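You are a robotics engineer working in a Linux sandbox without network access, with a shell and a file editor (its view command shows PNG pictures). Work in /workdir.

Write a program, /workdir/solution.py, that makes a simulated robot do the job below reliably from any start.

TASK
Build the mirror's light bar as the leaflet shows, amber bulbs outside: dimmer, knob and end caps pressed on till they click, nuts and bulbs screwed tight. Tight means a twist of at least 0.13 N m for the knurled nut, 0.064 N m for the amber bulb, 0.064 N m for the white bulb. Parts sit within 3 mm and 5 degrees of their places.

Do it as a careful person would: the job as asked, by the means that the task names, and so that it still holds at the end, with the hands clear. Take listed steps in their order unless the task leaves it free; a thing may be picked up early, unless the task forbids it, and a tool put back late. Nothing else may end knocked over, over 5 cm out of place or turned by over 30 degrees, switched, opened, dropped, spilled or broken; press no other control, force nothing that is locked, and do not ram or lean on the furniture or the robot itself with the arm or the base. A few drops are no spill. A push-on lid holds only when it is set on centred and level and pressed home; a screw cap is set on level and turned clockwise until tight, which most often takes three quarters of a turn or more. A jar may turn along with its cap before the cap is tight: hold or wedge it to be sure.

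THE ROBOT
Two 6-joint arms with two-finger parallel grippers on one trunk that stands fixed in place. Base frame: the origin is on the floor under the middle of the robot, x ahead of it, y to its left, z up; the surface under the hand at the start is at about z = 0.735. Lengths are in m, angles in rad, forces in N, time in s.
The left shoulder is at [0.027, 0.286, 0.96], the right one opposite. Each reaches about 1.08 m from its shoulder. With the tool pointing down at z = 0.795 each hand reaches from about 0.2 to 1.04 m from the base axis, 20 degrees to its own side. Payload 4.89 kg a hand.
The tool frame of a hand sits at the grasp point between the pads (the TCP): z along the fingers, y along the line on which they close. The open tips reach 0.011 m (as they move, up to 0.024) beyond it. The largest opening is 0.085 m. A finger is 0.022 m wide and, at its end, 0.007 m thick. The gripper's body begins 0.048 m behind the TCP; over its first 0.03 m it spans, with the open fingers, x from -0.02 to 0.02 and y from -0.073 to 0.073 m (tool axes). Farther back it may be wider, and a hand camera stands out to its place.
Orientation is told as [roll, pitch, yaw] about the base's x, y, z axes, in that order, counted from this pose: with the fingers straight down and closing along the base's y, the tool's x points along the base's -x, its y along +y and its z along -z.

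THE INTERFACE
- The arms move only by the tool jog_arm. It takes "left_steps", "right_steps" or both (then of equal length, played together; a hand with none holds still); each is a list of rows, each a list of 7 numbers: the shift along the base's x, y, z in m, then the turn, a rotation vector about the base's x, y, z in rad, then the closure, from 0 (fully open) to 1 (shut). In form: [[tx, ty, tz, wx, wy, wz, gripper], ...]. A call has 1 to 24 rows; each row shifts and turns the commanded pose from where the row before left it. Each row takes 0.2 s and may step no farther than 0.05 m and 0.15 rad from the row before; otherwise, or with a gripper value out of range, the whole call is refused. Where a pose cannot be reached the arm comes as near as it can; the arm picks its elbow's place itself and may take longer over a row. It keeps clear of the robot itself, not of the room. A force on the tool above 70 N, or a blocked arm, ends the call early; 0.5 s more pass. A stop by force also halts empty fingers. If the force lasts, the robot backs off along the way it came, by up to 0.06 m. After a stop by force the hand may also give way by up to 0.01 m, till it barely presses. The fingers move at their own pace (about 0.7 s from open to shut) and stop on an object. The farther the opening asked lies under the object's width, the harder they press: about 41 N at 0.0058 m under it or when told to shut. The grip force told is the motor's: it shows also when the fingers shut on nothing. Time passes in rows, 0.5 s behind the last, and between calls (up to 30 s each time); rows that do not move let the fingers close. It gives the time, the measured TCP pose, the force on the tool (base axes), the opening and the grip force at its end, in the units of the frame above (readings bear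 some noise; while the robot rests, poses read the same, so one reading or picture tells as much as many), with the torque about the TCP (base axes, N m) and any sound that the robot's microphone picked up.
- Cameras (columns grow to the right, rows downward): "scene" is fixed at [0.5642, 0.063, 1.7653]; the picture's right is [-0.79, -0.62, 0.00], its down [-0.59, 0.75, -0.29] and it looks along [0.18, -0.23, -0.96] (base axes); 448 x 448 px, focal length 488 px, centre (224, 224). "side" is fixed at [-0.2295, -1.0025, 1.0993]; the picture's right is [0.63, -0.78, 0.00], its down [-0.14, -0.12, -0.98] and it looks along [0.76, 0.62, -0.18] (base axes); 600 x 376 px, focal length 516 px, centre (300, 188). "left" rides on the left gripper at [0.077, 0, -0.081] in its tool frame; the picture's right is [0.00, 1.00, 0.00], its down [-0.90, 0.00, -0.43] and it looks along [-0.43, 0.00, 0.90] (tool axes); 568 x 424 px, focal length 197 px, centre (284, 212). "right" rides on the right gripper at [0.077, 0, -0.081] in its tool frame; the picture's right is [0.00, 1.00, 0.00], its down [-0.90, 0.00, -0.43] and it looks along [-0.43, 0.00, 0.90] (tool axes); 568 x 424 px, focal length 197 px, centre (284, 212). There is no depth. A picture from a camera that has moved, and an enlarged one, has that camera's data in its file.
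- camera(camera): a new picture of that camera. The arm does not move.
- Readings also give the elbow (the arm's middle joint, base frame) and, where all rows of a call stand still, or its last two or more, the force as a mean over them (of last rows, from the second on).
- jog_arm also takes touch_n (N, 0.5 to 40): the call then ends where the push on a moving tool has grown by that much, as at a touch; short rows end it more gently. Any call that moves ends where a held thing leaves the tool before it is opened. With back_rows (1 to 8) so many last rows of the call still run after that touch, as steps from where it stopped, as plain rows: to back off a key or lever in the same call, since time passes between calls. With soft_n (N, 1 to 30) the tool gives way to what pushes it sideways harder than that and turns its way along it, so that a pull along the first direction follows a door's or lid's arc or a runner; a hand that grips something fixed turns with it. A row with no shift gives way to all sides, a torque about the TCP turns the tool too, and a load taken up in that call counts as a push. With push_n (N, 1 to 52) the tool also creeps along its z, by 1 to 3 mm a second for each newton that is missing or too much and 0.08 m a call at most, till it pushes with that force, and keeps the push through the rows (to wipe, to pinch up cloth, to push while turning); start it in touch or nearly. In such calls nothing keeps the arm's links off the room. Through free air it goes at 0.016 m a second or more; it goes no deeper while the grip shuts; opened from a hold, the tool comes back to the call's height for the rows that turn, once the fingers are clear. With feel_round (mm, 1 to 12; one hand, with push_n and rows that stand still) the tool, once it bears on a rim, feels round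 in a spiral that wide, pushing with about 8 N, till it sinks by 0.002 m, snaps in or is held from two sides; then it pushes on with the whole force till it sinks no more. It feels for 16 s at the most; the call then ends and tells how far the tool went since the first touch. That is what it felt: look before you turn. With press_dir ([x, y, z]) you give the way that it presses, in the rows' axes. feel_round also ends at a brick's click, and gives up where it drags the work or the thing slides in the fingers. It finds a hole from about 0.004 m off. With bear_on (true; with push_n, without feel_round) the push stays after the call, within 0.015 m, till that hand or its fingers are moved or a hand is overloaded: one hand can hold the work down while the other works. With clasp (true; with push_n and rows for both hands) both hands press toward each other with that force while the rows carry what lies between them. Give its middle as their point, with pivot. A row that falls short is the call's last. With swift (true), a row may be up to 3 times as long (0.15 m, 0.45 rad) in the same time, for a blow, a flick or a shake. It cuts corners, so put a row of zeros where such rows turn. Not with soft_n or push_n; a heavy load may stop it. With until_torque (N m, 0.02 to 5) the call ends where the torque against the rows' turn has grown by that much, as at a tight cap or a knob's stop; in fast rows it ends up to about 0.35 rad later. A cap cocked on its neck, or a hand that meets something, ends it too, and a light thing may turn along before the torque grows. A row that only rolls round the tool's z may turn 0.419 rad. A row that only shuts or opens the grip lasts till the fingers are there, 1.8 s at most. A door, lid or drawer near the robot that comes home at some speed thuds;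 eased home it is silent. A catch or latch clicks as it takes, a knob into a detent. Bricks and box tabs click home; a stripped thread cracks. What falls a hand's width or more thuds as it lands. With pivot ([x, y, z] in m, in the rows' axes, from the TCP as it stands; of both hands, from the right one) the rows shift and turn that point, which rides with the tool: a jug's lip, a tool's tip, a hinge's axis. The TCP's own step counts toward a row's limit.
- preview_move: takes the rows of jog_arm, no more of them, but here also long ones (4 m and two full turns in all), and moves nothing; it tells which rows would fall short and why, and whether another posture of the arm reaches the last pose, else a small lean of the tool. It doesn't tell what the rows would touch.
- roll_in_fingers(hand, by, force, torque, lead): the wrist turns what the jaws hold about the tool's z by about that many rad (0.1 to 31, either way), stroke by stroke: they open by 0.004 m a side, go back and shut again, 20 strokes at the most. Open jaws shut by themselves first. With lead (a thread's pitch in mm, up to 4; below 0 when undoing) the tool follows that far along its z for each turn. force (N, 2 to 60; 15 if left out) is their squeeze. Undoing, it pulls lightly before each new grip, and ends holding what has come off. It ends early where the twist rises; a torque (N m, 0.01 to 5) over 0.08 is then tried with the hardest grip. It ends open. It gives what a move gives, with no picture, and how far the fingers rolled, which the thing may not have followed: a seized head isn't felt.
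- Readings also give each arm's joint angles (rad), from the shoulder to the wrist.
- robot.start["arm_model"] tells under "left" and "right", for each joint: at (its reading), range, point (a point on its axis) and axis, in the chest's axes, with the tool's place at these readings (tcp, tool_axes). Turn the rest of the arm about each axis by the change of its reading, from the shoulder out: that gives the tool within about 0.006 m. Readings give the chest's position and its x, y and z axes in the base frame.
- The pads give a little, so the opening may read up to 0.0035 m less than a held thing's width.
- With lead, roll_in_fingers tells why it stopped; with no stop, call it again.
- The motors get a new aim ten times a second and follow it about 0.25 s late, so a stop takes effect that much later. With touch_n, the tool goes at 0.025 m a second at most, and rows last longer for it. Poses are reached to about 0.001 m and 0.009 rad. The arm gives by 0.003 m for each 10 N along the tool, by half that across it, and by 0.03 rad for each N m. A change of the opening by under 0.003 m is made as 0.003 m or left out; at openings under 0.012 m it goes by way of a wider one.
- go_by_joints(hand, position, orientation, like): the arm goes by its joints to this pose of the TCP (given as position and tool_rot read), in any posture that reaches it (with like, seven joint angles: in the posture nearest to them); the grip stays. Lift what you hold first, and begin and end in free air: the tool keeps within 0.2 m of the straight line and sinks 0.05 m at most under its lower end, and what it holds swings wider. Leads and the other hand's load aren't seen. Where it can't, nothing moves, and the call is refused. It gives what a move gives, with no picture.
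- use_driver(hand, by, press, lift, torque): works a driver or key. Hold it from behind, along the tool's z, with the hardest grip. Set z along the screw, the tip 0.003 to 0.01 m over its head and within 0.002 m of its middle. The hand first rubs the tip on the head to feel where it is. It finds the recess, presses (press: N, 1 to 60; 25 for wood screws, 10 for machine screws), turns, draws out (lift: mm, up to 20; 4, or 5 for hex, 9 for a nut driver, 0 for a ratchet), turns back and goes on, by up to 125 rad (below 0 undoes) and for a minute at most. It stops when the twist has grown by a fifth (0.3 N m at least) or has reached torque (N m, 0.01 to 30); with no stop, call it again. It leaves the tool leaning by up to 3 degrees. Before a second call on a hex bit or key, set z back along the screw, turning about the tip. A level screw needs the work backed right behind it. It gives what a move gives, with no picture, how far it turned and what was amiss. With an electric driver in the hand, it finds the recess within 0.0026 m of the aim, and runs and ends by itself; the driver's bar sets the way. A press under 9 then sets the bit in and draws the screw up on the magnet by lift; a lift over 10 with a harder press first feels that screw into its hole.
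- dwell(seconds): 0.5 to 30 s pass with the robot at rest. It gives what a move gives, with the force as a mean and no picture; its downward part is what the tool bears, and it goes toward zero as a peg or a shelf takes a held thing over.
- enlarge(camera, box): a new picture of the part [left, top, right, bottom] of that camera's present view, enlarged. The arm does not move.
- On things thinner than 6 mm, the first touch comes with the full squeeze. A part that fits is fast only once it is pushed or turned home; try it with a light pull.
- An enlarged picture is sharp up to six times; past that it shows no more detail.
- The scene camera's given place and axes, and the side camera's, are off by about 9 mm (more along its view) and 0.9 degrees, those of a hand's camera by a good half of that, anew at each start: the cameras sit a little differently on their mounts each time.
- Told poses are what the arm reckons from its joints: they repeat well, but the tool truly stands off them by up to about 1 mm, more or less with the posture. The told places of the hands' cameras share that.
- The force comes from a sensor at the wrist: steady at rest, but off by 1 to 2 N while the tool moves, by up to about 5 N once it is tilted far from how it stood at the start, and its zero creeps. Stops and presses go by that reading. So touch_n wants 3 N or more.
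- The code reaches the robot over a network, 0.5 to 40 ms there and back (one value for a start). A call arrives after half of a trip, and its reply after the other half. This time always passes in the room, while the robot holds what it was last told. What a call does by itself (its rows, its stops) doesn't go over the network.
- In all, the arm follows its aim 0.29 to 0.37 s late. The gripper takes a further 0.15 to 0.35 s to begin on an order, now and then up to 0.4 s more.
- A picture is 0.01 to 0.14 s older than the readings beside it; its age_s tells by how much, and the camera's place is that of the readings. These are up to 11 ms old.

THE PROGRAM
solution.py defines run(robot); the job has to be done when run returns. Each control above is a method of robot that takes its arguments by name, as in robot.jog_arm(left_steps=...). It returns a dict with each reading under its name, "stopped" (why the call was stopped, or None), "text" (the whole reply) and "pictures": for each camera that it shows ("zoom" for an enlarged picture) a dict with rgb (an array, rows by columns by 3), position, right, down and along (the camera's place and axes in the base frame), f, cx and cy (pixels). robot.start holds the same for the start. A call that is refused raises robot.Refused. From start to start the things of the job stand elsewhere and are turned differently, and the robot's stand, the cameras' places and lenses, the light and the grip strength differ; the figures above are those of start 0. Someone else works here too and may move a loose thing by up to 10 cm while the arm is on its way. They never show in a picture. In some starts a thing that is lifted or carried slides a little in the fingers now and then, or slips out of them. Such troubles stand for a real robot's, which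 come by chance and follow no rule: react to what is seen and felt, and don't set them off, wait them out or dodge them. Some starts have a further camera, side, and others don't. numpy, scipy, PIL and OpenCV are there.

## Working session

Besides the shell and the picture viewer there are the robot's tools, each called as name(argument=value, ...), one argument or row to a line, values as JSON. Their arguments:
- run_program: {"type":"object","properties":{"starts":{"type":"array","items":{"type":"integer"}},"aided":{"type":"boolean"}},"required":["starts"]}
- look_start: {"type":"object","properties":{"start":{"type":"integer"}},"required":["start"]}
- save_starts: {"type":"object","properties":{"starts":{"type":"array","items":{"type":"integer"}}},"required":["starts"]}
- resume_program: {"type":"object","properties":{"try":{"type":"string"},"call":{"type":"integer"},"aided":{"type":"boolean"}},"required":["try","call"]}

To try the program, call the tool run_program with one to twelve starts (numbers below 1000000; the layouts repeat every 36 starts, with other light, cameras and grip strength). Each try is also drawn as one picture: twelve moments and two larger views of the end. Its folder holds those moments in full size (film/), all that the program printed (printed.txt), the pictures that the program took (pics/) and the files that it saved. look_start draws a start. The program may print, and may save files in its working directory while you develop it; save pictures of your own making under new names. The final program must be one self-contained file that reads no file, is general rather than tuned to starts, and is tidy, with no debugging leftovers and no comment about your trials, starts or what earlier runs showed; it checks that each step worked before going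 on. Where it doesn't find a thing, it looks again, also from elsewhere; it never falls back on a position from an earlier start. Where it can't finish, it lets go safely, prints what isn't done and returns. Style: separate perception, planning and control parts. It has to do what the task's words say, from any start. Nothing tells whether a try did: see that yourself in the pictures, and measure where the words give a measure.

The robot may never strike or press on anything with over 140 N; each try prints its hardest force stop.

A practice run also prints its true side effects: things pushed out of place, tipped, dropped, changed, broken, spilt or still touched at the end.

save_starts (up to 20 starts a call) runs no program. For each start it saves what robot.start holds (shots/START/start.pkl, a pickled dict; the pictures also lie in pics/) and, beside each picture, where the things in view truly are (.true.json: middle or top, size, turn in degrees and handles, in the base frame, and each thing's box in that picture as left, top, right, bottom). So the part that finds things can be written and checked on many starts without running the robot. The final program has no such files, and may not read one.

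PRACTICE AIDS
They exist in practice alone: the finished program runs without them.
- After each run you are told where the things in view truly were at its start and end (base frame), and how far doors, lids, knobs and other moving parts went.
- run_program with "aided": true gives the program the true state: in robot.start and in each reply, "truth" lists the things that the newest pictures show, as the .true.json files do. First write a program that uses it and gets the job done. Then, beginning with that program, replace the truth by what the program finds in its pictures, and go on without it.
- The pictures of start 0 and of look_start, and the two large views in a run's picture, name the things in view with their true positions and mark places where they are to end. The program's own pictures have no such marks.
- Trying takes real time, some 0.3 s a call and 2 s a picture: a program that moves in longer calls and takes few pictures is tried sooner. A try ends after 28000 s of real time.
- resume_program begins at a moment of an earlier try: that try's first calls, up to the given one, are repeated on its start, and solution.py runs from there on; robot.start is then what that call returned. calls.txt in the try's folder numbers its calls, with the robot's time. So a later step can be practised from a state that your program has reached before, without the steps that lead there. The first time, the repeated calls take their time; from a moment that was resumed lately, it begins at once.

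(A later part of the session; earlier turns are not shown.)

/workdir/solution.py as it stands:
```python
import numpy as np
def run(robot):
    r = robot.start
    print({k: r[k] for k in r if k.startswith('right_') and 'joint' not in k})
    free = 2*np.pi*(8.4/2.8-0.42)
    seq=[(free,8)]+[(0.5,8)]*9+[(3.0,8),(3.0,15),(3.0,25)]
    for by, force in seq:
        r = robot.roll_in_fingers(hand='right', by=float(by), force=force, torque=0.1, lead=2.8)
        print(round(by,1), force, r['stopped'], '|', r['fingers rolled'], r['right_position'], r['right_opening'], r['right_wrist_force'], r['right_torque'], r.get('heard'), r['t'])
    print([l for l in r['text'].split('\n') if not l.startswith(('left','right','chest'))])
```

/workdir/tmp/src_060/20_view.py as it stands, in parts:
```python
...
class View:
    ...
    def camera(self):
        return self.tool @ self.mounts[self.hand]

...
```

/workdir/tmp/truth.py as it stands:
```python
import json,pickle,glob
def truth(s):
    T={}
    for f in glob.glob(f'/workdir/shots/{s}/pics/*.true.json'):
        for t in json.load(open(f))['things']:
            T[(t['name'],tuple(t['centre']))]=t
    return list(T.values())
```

View /workdir/runs/062_start238/film.png

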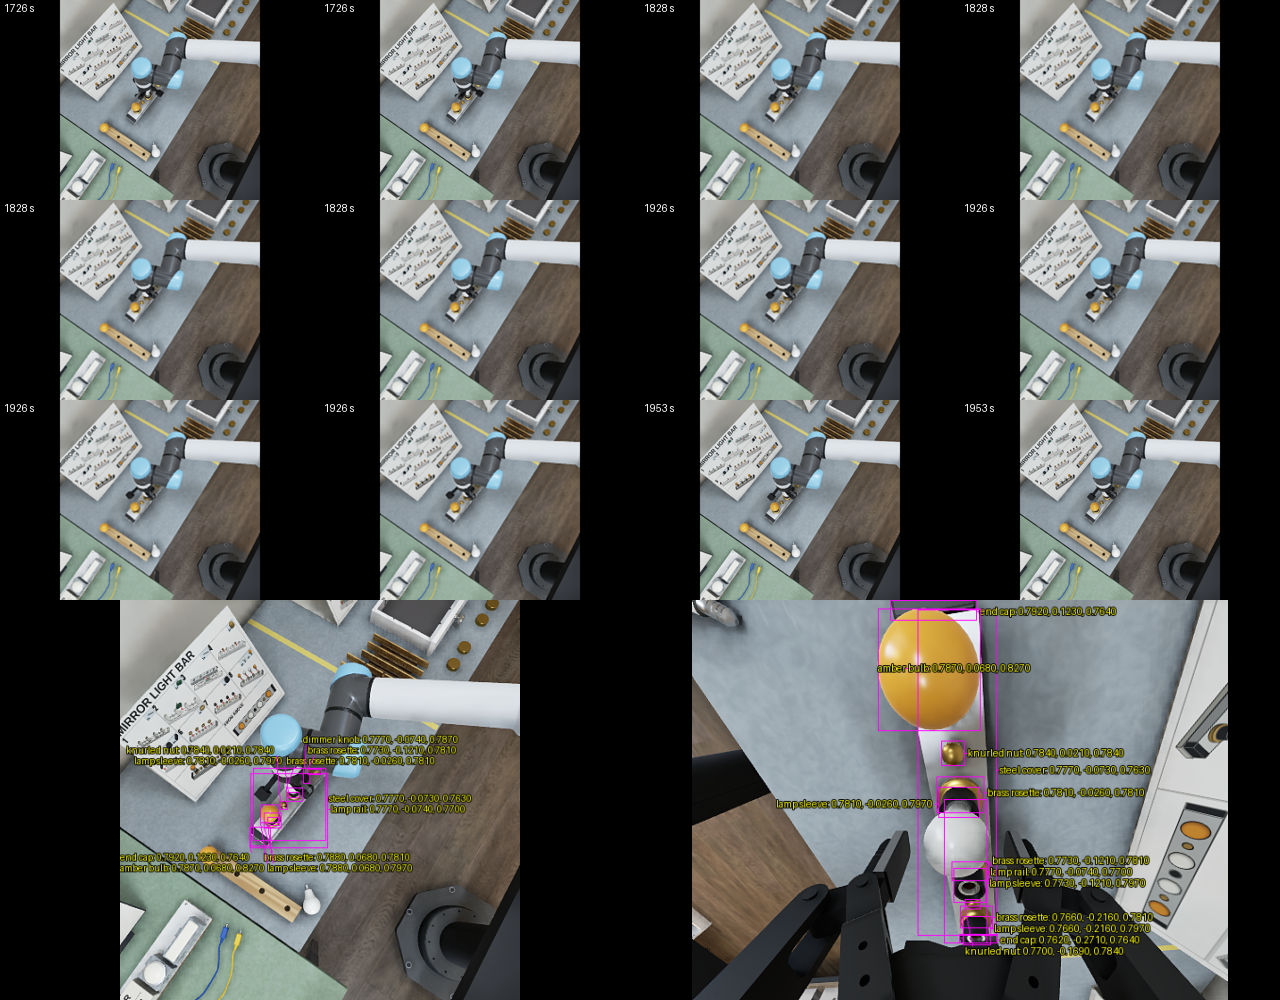

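```bash
cd /workdir && cp tmp/solution_final_060.py solution.py; sed -n 1,60p tmp/dev.py; cat runs/060_start238/pics/640_zoom.json; sed -n 283,299p runs/054_start76/log.txt | cut -c1-200;  sed -n 306,325p runs/054_start76/log.txt | cut -c1-200
```

```text
import glob,json,pickle,sys,os
from PIL import Image
for _f in sorted(glob.glob('/workdir/src/[0-8]*.py')): exec(compile(open(_f).read(),_f,'exec'))
np.set_printoptions(precision=4,suppress=True,linewidth=170)
TOOL_DOWN=np.diag([-1.,1,-1])
def toolof(st,h): return pose(st[h+'_position'],Rotation.from_euler('xyz',st[h+'_tool_rot']).as_matrix()@TOOL_DOWN)
def loadpic(f):
    p=json.load(open(f[:-4]+'.json')); p['rgb']=np.array(Image.open(f).convert('RGB')); return p
def camtool(p): return pose(p['position'],Rotation.from_matrix(np.array([p['right'],p['down'],p['along']]).T).as_matrix())@inverse(CAMERA_ON_TOOL)
def draw(view,items,scale=1,img=None,col=(255,0,255)):
    im=cv2.resize(view.rgb,None,fx=scale,fy=scale,interpolation=cv2.INTER_CUBIC) if img is None else img
    for shape,T in items:
        tc=inverse(view.camera)@T
        P,n,t=visible_outline(view,shape,tc,[])
        for q in view.pixels(apply(tc,P)):
            q=np.round((q+0.5)*scale-0.5).astype(int)
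            if 0<=q[0]<im.shape[1] and 0<=q[1]<im.shape[0]: im[q[1],q[0]]=col
    return im
def grid(ims,nc,out='/workdir/tmp/g1.png',sc=1):
    H=max(i.shape[0] for i in ims);W=max(i.shape[1] for i in ims); nr=(len(ims)+nc-1)//nc
    o=np.zeros((nr*H,nc*W,3),np.uint8)
    for k,i in enumerate(ims):
        if i.ndim==2: i=np.dstack([i]*3)
        o[k//nc*H:k//nc*H+i.shape[0],k%nc*W:k%nc*W+i.shape[1]]=i
    if sc!=1: o=cv2.resize(o,None,fx=sc,fy=sc,interpolation=cv2.INTER_AREA)
    Image.fromarray(o).save(out)
sys.path.insert(0,'/workdir/tmp')
from truth import truth
import time
def load(s,run='020'):
    D=pickle.load(open(f'/workdir/runs/{run}_start{s}/D.pkl','rb'))
    G_={}
    for t,h,tool,op,p in D['views']:
        if h not in G_: G_[h]=white_balance(p['rgb'])
    return [View(p,G_[h],h,tool,op,D['mounts']) for t,h,tool,op,p in D['views']],D['rail']
SET=(0,5,9,10,12,15,16,21,26,32,33,34)
def mosaic(views,z,G=None):
    G=G or BENCH
    st=[]
    for v in views:
        px=G.pixels(v,TABLE+z); im=v.sample(v.smooth,px); m=v.sample(v.clear,px,nearest=True)>0
        im[~m]=np.nan; st.append(im)
    import warnings
    with warnings.catch_warnings():
        warnings.simplefilter('ignore'); return np.nan_to_num(np.nanmedian(st,0)).astype(np.uint8)
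def load2(s):
    views,_=load(s); m,k=pickle.load(open('/workdir/tmp/cal.pkl','rb'))[s]; views[0].mounts.update(m)
    return views,[Thing(*a) for a in k]
NAMES={'dimmer':'dimmer module','cap':'end cap','nut':'knurled nut','knob':'dimmer knob','sleeve':'lamp sleeve','rosette':'brass rosette','cover':'steel cover'}
WANT=['dimmer']+['nut','cap','amber bulb','white bulb']*2+['knob']+['rosette','sleeve']*4
def load3(s):
    views,known=load2(s); F=pickle.load(open('/workdir/tmp/found.pkl','rb'))[s]
    sc=Scene(); sc.rail=known[0].pose; sc.loose=known[1:]+[Thing(*a) for a in F]
    return views,sc
def showmap(sc,H=None):
    H=sc.heights() if H is None else H
    im=cv2.applyColorMap(np.clip(np.sqrt(H/0.18)*255,0,255).astype(np.uint8),cv2.COLORMAP_TURBO)[...,::-1].copy()
    im[(H==0)&sc.firm]=(200,200,200); im[(H==0)&~sc.firm]=(90,90,90)
    return im[::-1,::-1].copy()
def loadrun(name):
{"position": [0.7117, 0.0676, 0.905], "right": [0.7924, 0.5815, 0.1843], "down": [0.0274, -0.3357, 0.9416], "along": [0.6094, -0.741, -0.282], "f": 296.4, "cx": 284.0, "cy": 264.6, "age_s": 0.101}[391]     l {'touch_n': 4.0} z 38.2 F [ 0.2  0.2 -0.7] op 0.0588  
[391]     feel err [ 0.4 -0.2 -0.  -0.  -0.  -0.1]
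[391]   grip err [ 0.4 -0.2 -0.  -0.  -0.  -0.1]
[392]   opening -1.2 force 34.5
[395]   held amber bulb fit [-0.2 -1.   0.8 -1.  -0.3 -0.1] sup 0.81 n 145 spread [0.3 0.2 0.1 0.3 0.9 2.4]
[395]   rail True [ 0.2 -0.   0.6] 0.23 sup 0.91 n 233 [0.12 0.21]
[397]   held amber bulb fit [-0.  -0.3 -0.  -0.4 -0.1  0.2] sup 0.85 n 152 spread [0.3 0.1 0.1 0.3 0.9 2.5]
[399]     l {'touch_n': 4.0} z 127.3 F [ 0.7 -1.1 -1.4] op 0.0424  TOUCH stopped in row 6 (left hand)=the force on the tool changed by as much as was asked; the commanded pose now lies on the row's li
[399]     feel err [ 0.3  0.   4.6 -0.3 -0.1 -0.1]
[400]     l {'push_n': 8} z 127.2 F [ 0.1 -1.6  6.4] op 0.0424  
[401]     eased z 127.2 [ 0.8 -1.3  2.8]
[401]   inserted True [ 0.2 -0.   9.  -0.5 -0.  -0.1]
[407]     r {'touch_n': 4.0} z 127.1 F [-0.2  0.   1.3] op 0.0575  
[407]     feel err [ 0.2  0.1  0.1 -0.  -0.1 -0. ]
[407]   grip err [ 0.2  0.1  0.1 -0.  -0.1 -0. ]
[408]   opening -0.3 force 34.4
[409]     r {'by': 16.210618092523337, 'force': 8, 'torque': 0.1, 'lead': 2.8} z 123.0 F [-0.3  0.1  1.2] op 0.064   fingers rolled=16.214 strokes=7
[417]   seated? [-1.   0.2  0.8  0.   0.   0. ] 1.00
[417] MOVE 727s white bulb left at [0.888, 0.07] tilt 22,66 cost 2.1 -> the white bulb at +48 mm
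[422]   part white bulb [ 0.1  0.2  0.1 -0.   0.   0.9] merit 0.57 sup 0.76
[424]     l {'touch_n': 4.0} z 34.3 F [ 0.   0.2 -1. ] op 0.058  
[424]     feel err [-0.1 -0.5 -0.4  0.4 -0.1  0.1]
[424]   grip err [-0.1 -0.5 -0.4  0.4 -0.1  0.1]
[425]   opening -1.2 force 34.8
[428]   held white bulb fit [-0.2 -0.5  1.5 -1.2 -1.7  0.9] sup 0.86 n 147 spread [0.4 0.2 0.2 0.3 1.2 2.6]
[428]   rail True [-0.6  0.4  0.1] 0.0 sup 0.93 n 236 [0.14 0.09]
[430]   held white bulb fit [ 0.2 -0.1  0.1 -0.3 -0.5  0.4] sup 0.84 n 144 spread [0.4 0.2 0.2 0.3 1.2 2.6]
[432]     l {'touch_n': 4.0} z 125.6 F [-0.3 -2.4 -1.7] op 0.0424  TOUCH stopped in row 6 (left hand)=the force on the tool changed by as much as was asked; the commanded pose now lies on the row's li
[432]     feel err [ 0.5 -0.4  4.2 -0.1 -0.4  0.2]
[433]     l {'push_n': 8} z 125.4 F [-0.3 -1.7  7.6] op 0.0424  
[435]     eased z 125.5 [ 0.2 -2.1  1.5]
[435]   inserted True [ 0.6 -0.4  8.7 -0.5 -0.8  0.3]
[442]     r {'touch_n': 4.0} z 126.5 F [-0.5  0.1  1.4] op 0.0584  
[442]     feel err [-0.4  0.2 -0.1  0.  -0.1  0.1]
[442]   grip err [-0.4  0.2 -0.1  0.  -0.1  0.1]
[443]   opening -0.3 force 33.9
[444]     r {'by': 16.210618092523337, 'force': 8, 'torque': 0.1, 'lead': 2.8} z 121.1 F [-0.1 -0.4  1.1] op 0.0636   fingers rolled=16.214 strokes=7
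```

```bash
cd /workdir && python3 - <<'EOF'
from PIL import Image, ImageDraw
ns=[633,640,642,735,737,739,741,744,746,748,750,755]
W=Image.new('RGB',(4*400,3*300))
for i,n in enumerate(ns):
    im=Image.open(f'runs/060_start238/pics/{n:03d}_zoom.png').convert('RGB'); 
    t=im.resize((400,300)); ImageDraw.Draw(t).text((4,4),str(n),fill=(255,0,0)); W.paste(t,(i%4*400,i//4*300))
print(im.size); W.save('tmp/g1.png')
EOF
```

```text
(568, 424)
```

View /workdir/tmp/g1.png

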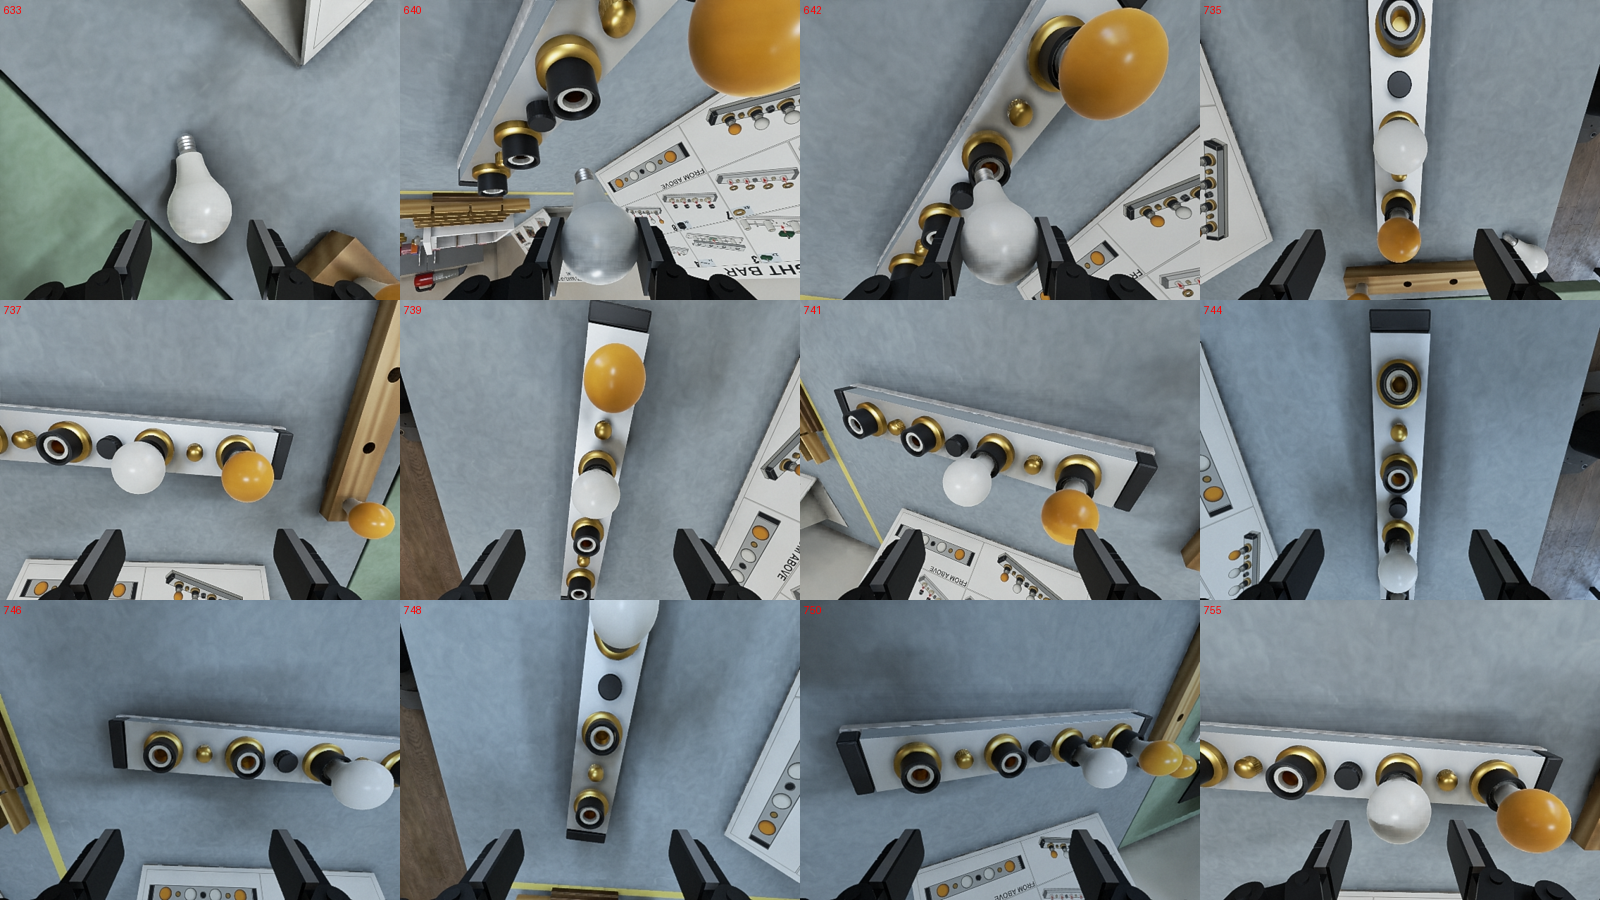

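```bash
cd /workdir && cat > solution.py <<'EOF'
import numpy as np
def run(robot):
    def show(r, tag):
        print(tag, r['stopped'] and r['stopped'][:90], r.get('fingers rolled'), r['right_position'], r['right_opening'], r['right_wrist_force'], r['right_torque'][2], r.get('heard'), r['t'])
        return r
    def truth(tag):
        for cam in ('side','right'):
            try: r = robot.camera(camera=cam)
            except Exception as e: continue
            T = r.get('truth')
            T = T if isinstance(T, list) else [x for v in T.values() for x in (v if isinstance(v, list) else [v])]
            for t in T:
                s = str(t)
                if 'white' in s or 'globe' in s: print('  ', tag, cam, s[:330])
    def jog(rows, **k): return robot.jog_arm(right_steps=rows, **k)
    shut = 1 - 0.038/0.085; op = 1 - 0.060/0.085
    show(robot.start, 'start'); truth('start')
    show(jog([[0,0,0,0,0,0,op]]*3), 'open'); truth('open')
    r = show(jog([[-0.004,0.001,0,0,0,0,op]]+[[0,0,0,0,0,0,op]]*2), 'centre')
    show(jog([[0,0,0,0,0,0,shut]]*3), 'grip'); truth('grip')
    show(jog([[0,0,0,0,0,0,shut]]*8, push_n=8, press_dir=[0,0,-1]), 'push'); truth('push')
    show(robot.roll_in_fingers(hand='right', by=6.3, force=8, torque=0.1, lead=2.8), 'roll'); truth('roll')
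    show(jog([[0,0,0,0,0,0,shut]]*3), 'grip')
    show(jog([[0,0,0.004,0,0,0,shut]]*6, touch_n=4), 'lift'); truth('lift')
    show(jog([[0,0,-0.004,0,0,0,shut]]*8, touch_n=4), 'lower'); truth('lower')
    show(jog([[0,0,0,0,0,0,shut]]*8, push_n=8, press_dir=[0,0,-1]), 'push')
    show(jog([[0,0,0.002,0,0,0,shut]]*1+[[0,0,0,0,0,0,shut]]), 'ease')
    show(robot.roll_in_fingers(hand='right', by=6.3, force=8, torque=0.1, lead=2.8), 'roll'); truth('roll')
EOF
```

```text
(no output)
```

resume_program(
  try="060_start238",
  call=612,
  aided=true,
)

```text
start 238: the program ran to its end; ended at 1807 s after 27 calls; force stops 0; side effects: none; picture: runs/063_start238/film.png
truly, at the start (base frame, m): lamp rail middle [0.778, -0.077, 0.77], turned -94.0 degrees; steel cover middle [0.882, -0.074, 0.748], turned -91.0 degrees; brass rosette middle [0.69, 0.169, 0.74], turned 8.0 degrees; lamp sleeve middle [0.59, -0.433, 0.746], turned -146.0 degrees; brass rosette middle [0.609, 0.082, 0.74], turned 99.0 degrees; lamp sleeve middle [0.585, -0.207, 0.746], turned 99.0 degrees; brass rosette middle [0.587, 0.006, 0.74], turned -18.0 degrees; lamp sleeve middle [0.786, -0.389, 0.746], turned -112.0 degrees; brass rosette middle [0.593, -0.111, 0.74], turned 11.0 degrees; lamp sleeve middle [0.657, -0.185, 0.746], turned 15.0 degrees; dimmer module middle [0.592, -0.307, 0.75], turned 164.0 degrees; knurled nut middle [0.636, -0.252, 0.743], turned 30.0 degrees; end cap middle [0.902, 0.171, 0.743], turned -85.0 degrees; knurled nut middle [0.697, -0.071, 0.743], turned 138.0 degrees; end cap middle [0.908, -0.368, 0.743], turned -8.0 degrees; dimmer knob middle [0.696, -0.354, 0.743], turned 117.0 degrees
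truly, at the end (base frame, m): lamp rail middle [0.773, -0.077, 0.77], turned -94.0 degrees; steel cover middle [0.773, -0.076, 0.763], turned -94.0 degrees; brass rosette middle [0.776, -0.029, 0.781], turned 38.0 degrees; lamp sleeve middle [0.764, -0.219, 0.797], turned 166.0 degrees; brass rosette middle [0.782, 0.066, 0.781], turned 93.0 degrees; lamp sleeve middle [0.776, -0.029, 0.797], turned -159.0 degrees; brass rosette middle [0.77, -0.123, 0.781], turned -68.0 degrees; lamp sleeve middle [0.77, -0.124, 0.797], turned -48.0 degrees; brass rosette middle [0.764, -0.219, 0.781], turned 75.0 degrees; lamp sleeve middle [0.782, 0.066, 0.797], turned -110.0 degrees; knurled nut middle [0.767, -0.171, 0.784], turned 122.0 degrees; end cap middle [0.785, 0.12, 0.764], turned 86.0 degrees; knurled nut middle [0.779, 0.018, 0.784], turned -12.0 degrees; end cap middle [0.76, -0.274, 0.764], turned -93.0 degrees; dimmer knob middle [0.773, -0.077, 0.787], turned 56.0 degrees; amber bulb middle [0.782, 0.066, 0.827], turned -139.0 degrees
start None None [0.7826, -0.0282, 0.8617] 0.0439 [-1.2, -0.8, 0.6] -0.01 None 1728.6
open None None [0.7826, -0.0282, 0.8617] 0.0607 [-1.0, -0.6, 0.6] -0.01 None 1730.6
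centre None None [0.7782, -0.0274, 0.8621] 0.0607 [-0.8, -0.8, 0.4] -0.02 None 1732.0
grip None None [0.7782, -0.0275, 0.8623] 0.0446 [-1.2, -0.7, 0.4] -0.02 None 1734.4
push None None [0.7785, -0.0275, 0.8622] 0.0446 [-1.9, -1.3, 7.8] -0.02 None 1736.8
roll None 6.301 [0.7764, -0.0284, 0.8616] 0.0653 [-1.1, -1.0, 0.5] -0.02 None 1766.9
grip None None [0.7764, -0.0285, 0.8618] 0.0446 [-1.3, -1.1, 0.5] -0.02 None 1769.6
lift stopped in row 4 (right hand): the force on the tool changed by as much as was asked; the  None [0.7763, -0.0284, 0.8689] 0.0439 [-2.1, -0.6, -1.2] -0.02 None 1770.9
lower stopped in row 3 (right hand): the force on the tool changed by as much as was asked; the  None [0.7763, -0.0284, 0.8689] 0.0439 [-2.1, -1.0, 0.3] -0.02 None 1772.0
push None None [0.7764, -0.0284, 0.8689] 0.0439 [-3.4, -1.9, 8.7] -0.01 None 1774.4
ease None None [0.7764, -0.0284, 0.8689] 0.0439 [-2.6, -1.3, 3.5] 0.0 None 1775.5
roll None 6.301 [0.7753, -0.0285, 0.8667] 0.0644 [-0.9, -0.8, 0.1] -0.01 None 1807.3
```

```bash
cd /workdir; cat runs/063_start238/printed.txt | cut -c1-420
```

```text
start None None [0.7826, -0.0282, 0.8617] 0.0439 [-1.2, -0.8, 0.6] -0.01 None 1728.6
open None None [0.7826, -0.0282, 0.8617] 0.0607 [-1.0, -0.6, 0.6] -0.01 None 1730.6
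centre None None [0.7782, -0.0274, 0.8621] 0.0607 [-0.8, -0.8, 0.4] -0.02 None 1732.0
grip None None [0.7782, -0.0275, 0.8623] 0.0446 [-1.2, -0.7, 0.4] -0.02 None 1734.4
push None None [0.7785, -0.0275, 0.8622] 0.0446 [-1.9, -1.3, 7.8] -0.02 None 1736.8
roll None 6.301 [0.7764, -0.0284, 0.8616] 0.0653 [-1.1, -1.0, 0.5] -0.02 None 1766.9
grip None None [0.7764, -0.0285, 0.8618] 0.0446 [-1.3, -1.1, 0.5] -0.02 None 1769.6
lift stopped in row 4 (right hand): the force on the tool changed by as much as was asked; the  None [0.7763, -0.0284, 0.8689] 0.0439 [-2.1, -0.6, -1.2] -0.02 None 1770.9
lower stopped in row 3 (right hand): the force on the tool changed by as much as was asked; the  None [0.7763, -0.0284, 0.8689] 0.0439 [-2.1, -1.0, 0.3] -0.02 None 1772.0
push None None [0.7764, -0.0284, 0.8689] 0.0439 [-3.4, -1.9, 8.7] -0.01 None 1774.4
ease None None [0.7764, -0.0284, 0.8689] 0.0439 [-2.6, -1.3, 3.5] 0.0 None 1775.5
roll None 6.301 [0.7753, -0.0285, 0.8667] 0.0644 [-0.9, -0.8, 0.1] -0.01 None 1807.3
```

```bash
cd /workdir && cat > solution.py <<'EOF'
import numpy as np
def run(robot):
    def jog(rows, **k): return robot.jog_arm(right_steps=rows, **k)
    op = 1 - 0.060/0.085
    jog([[0,0,0,0,0,0,op]]*3)
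    jog([[0,0,0.02,0,0,0,op]]*3+[[-0.03,-0.04,0,0,0,0,op]]*3)
    for cam in ('side','scene','right'):
        r = robot.camera(camera=cam)
        print(cam, [t for t in r['truth'] if 'bulb' in str(t)])
    robot.enlarge(camera='side', box=[250,120,400,260])
EOF
python3 - <<'EOF'
import json,glob
for f in glob.glob('/workdir/runs/060_start238/pics/000_side.json'): print(open(f).read())
EOF
```

```text
{"position": [0.2447, -0.7769, 1.2744], "right": [0.846, -0.5331, 0.0], "down": [-0.2664, -0.4227, -0.8662], "along": [0.4618, 0.7329, -0.4996], "f": 444.2, "cx": 300.0, "cy": 188.0, "age_s": 0.085}
```

resume_program(
  try="060_start238",
  call=612,
  aided=true,
)

```text
start 238: the program ran to its end; ended at 1734 s after 6 calls; force stops 0; side effects: none; picture: runs/064_start238/film.png
truly, at the start (base frame, m): lamp rail middle [0.778, -0.077, 0.77], turned -94.0 degrees; steel cover middle [0.882, -0.074, 0.748], turned -91.0 degrees; brass rosette middle [0.69, 0.169, 0.74], turned 8.0 degrees; lamp sleeve middle [0.59, -0.433, 0.746], turned -146.0 degrees; brass rosette middle [0.609, 0.082, 0.74], turned 99.0 degrees; lamp sleeve middle [0.585, -0.207, 0.746], turned 99.0 degrees; brass rosette middle [0.587, 0.006, 0.74], turned -18.0 degrees; lamp sleeve middle [0.786, -0.389, 0.746], turned -112.0 degrees; brass rosette middle [0.593, -0.111, 0.74], turned 11.0 degrees; lamp sleeve middle [0.657, -0.185, 0.746], turned 15.0 degrees; dimmer module middle [0.592, -0.307, 0.75], turned 164.0 degrees; knurled nut middle [0.636, -0.252, 0.743], turned 30.0 degrees; end cap middle [0.902, 0.171, 0.743], turned -85.0 degrees; knurled nut middle [0.697, -0.071, 0.743], turned 138.0 degrees; end cap middle [0.908, -0.368, 0.743], turned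 -8.0 degrees; dimmer knob middle [0.696, -0.354, 0.743], turned 117.0 degrees
truly, at the end (base frame, m): lamp rail middle [0.773, -0.077, 0.77], turned -94.0 degrees; steel cover middle [0.773, -0.076, 0.763], turned -94.0 degrees; brass rosette middle [0.776, -0.029, 0.781], turned 38.0 degrees; lamp sleeve middle [0.764, -0.219, 0.797], turned 166.0 degrees; brass rosette middle [0.783, 0.065, 0.781], turned 93.0 degrees; lamp sleeve middle [0.777, -0.03, 0.797], turned -159.0 degrees; brass rosette middle [0.77, -0.124, 0.781], turned -68.0 degrees; lamp sleeve middle [0.77, -0.124, 0.797], turned -48.0 degrees; brass rosette middle [0.764, -0.219, 0.781], turned 75.0 degrees; lamp sleeve middle [0.782, 0.065, 0.797], turned -110.0 degrees; knurled nut middle [0.767, -0.172, 0.784], turned 122.0 degrees; end cap middle [0.785, 0.12, 0.764], turned 86.0 degrees; knurled nut middle [0.779, 0.018, 0.784], turned -12.0 degrees; end cap middle [0.76, -0.274, 0.764], turned -94.0 degrees; dimmer knob middle [0.773, -0.077, 0.787], turned 56.0 degrees; amber bulb middle [0.782, 0.065, 0.827], turned -139.0 degrees
side [{'name': 'amber bulb', 'centre': [0.782, 0.065, 0.827], 'size': [0.045, 0.045, 0.082], 'yaw': -139.0, 'tilt': 0, 'foot_top_z': [0.786, 0.868]}]
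scene [{'name': 'amber bulb', 'centre': [0.782, 0.065, 0.827], 'size': [0.045, 0.045, 0.082], 'yaw': -139.0, 'tilt': 0, 'foot_top_z': [0.786, 0.868]}]
right [{'name': 'amber bulb', 'centre': [0.782, 0.065, 0.827], 'size': [0.045, 0.045, 0.082], 'yaw': -139.0, 'tilt': 0, 'foot_top_z': [0.786, 0.868]}]
```

```bash
cd /workdir; grep -n "bulb" src/11_kit.py src/10_shapes.py src/00_base.py | head -20; grep -n "def rail_shape\|SOCKET" src/11_kit.py | head -20; ls runs/064_start238/pics
```

```text
src/11_kit.py:44:def bulb_shape(tone):
src/11_kit.py:64:    "amber bulb": bulb_shape(YELLOW),
src/11_kit.py:65:    "white bulb": bulb_shape(PALE),
4:SOCKETS = (-142.5, -47.5, 47.5, 142.5)
7:BASE_TOP, COVER_HEIGHT, SOCKET_TOP = 15.0, 26.0, 70.0
15:def rail_shape():
17:    for x in SOCKETS:
18:        solids.append(Solid(lathe([(13.5, BASE_TOP), (13.5, 66), (11.5, SOCKET_TOP)], x, count=28), PALE))
19:        bores.append(Bore(solids[-1], [circle(8.5, SOCKET_TOP, x), circle(7.5, 65, x)], YELLOW))
30:    holes = [(x, 14.4) for x in SOCKETS] + [(x, 3.6) for x in STUDS] + [(0, 4.3)]
668_side.json
668_side.png
669_scene.json
669_scene.png
670_right.json
670_right.png
671_zoom.json
671_zoom.png
```

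```bash
cd /workdir && cp tmp/solution_final_060.py solution.py; python3 - <<'EOF'
from PIL import Image
W=Image.new('RGB',(1500,900))
a=Image.open('runs/064_start238/pics/671_zoom.png').convert('RGB'); print(a.size); W.paste(a,(0,0))
a=Image.open('runs/064_start238/pics/670_right.png').convert('RGB'); W.paste(a.resize((852,636)),(640,0))
a=Image.open('runs/060_start238/pics/750_zoom.png').convert('RGB').crop((330,130,568,300)); W.paste(a.resize((714,510),Image.BICUBIC),(0,390))
W.save('tmp/g1.png')
EOF
sed -n 10,60p src/11_kit.py
```

```text
(600, 376)
RACK_TOP = 25.0
GLOBE, BULB_TIP = 22.0, 60.0
BULB_LEAN = 16.4 * DEG


def rail_shape():
    solids, bores = [Solid(block((-207, 207), (-30, 30), (0, BASE_TOP), 0.5), PALE)], []
    for x in SOCKETS:
        solids.append(Solid(lathe([(13.5, BASE_TOP), (13.5, 66), (11.5, SOCKET_TOP)], x, count=28), PALE))
        bores.append(Bore(solids[-1], [circle(8.5, SOCKET_TOP, x), circle(7.5, 65, x)], YELLOW))
    solids += [Solid(lathe([(2.5, BASE_TOP), (2.5, 52)], x, count=8), PLAIN) for x in STUDS]
    solids += [Solid(lathe([(1.75, BASE_TOP), (1.75, 21.8), (0.8, 23)], x, count=12)) for x in (-13, 13)]
    solids += [Solid(lathe([(3, BASE_TOP), (3, 24.7), (1.8, 26)], x, y, 12)) for x in CAP_PLACES for y in (-17, 17)]
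    solids += [Solid(rod((side * 45, y, BASE_TOP + 1), (side * 128, y, BASE_TOP + 1), 1))
               for side in (-1, 1) for y in (-19, 19)]
    return Shape(solids, bores)


def cover_shape():
    body = Solid(block((-188, 188), (-29, 29), (0, COVER_HEIGHT), 0.3), PLAIN)
    holes = [(x, 14.4) for x in SOCKETS] + [(x, 3.6) for x in STUDS] + [(0, 4.3)]
    return Shape([body], [Bore(body, [circle(r, COVER_HEIGHT, x), circle(r, COVER_HEIGHT - 3, x)]) for x, r in holes])


def rack_shape():
    body = Solid(block((-150, 150), (-22.5, 22.5), (0, RACK_TOP), 0.3), YELLOW)
    return Shape([body], [Bore(body, [circle(6.7, RACK_TOP, x)]) for x in RACK_HOLES])


def rosette_shape():
    body = Solid(lathe([(23, 0), (23, 6.8), (20, 9.3), (14.6, 10)]), YELLOW)
    return Shape([body], [Bore(body, [circle(14.6, 10), circle(14.6, 0)], BLUISH)])


def bulb_shape(tone):
    """The origin is the globe's middle; the screw base points along -z."""
    globe = [(GLOBE * np.cos(a), GLOBE * np.sin(a)) for a in np.linspace(-40, 89, 12) * DEG]
    neck = [(16.9, -14.1), (13.8, -20.5), (11.2, -29), (10, -39)]
    return Shape([Solid(lathe(globe, count=28), tone)]
                 + [Solid(lathe(neck[i:i + 2], count=20), PALE) for i in range(3)]
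                 + [Solid(lathe([(7, -39), (7, 5 - BULB_TIP), (2.5, -BULB_TIP)], count=16), PLAIN)])


SHAPES = {
    "rail": rail_shape(),
    "cover": cover_shape(),
    "rack": rack_shape(),
    "dimmer": Shape([Solid(block((-22, 22), (-15, 15), (0, 18), 0.7)),
                     Solid(lathe([(3, 18), (3, 39), (2, 40)], count=12), PALE)]),
    "nut": Shape([Solid(lathe([(9.4, 0), (9.4, 12), (8, 14.5), (5, 16.2), (0.5, 16.8)]), YELLOW)]),
    "knob": Shape([Solid(lathe([(12, 0), (12, 14.5), (10.5, 16)]))]),
```

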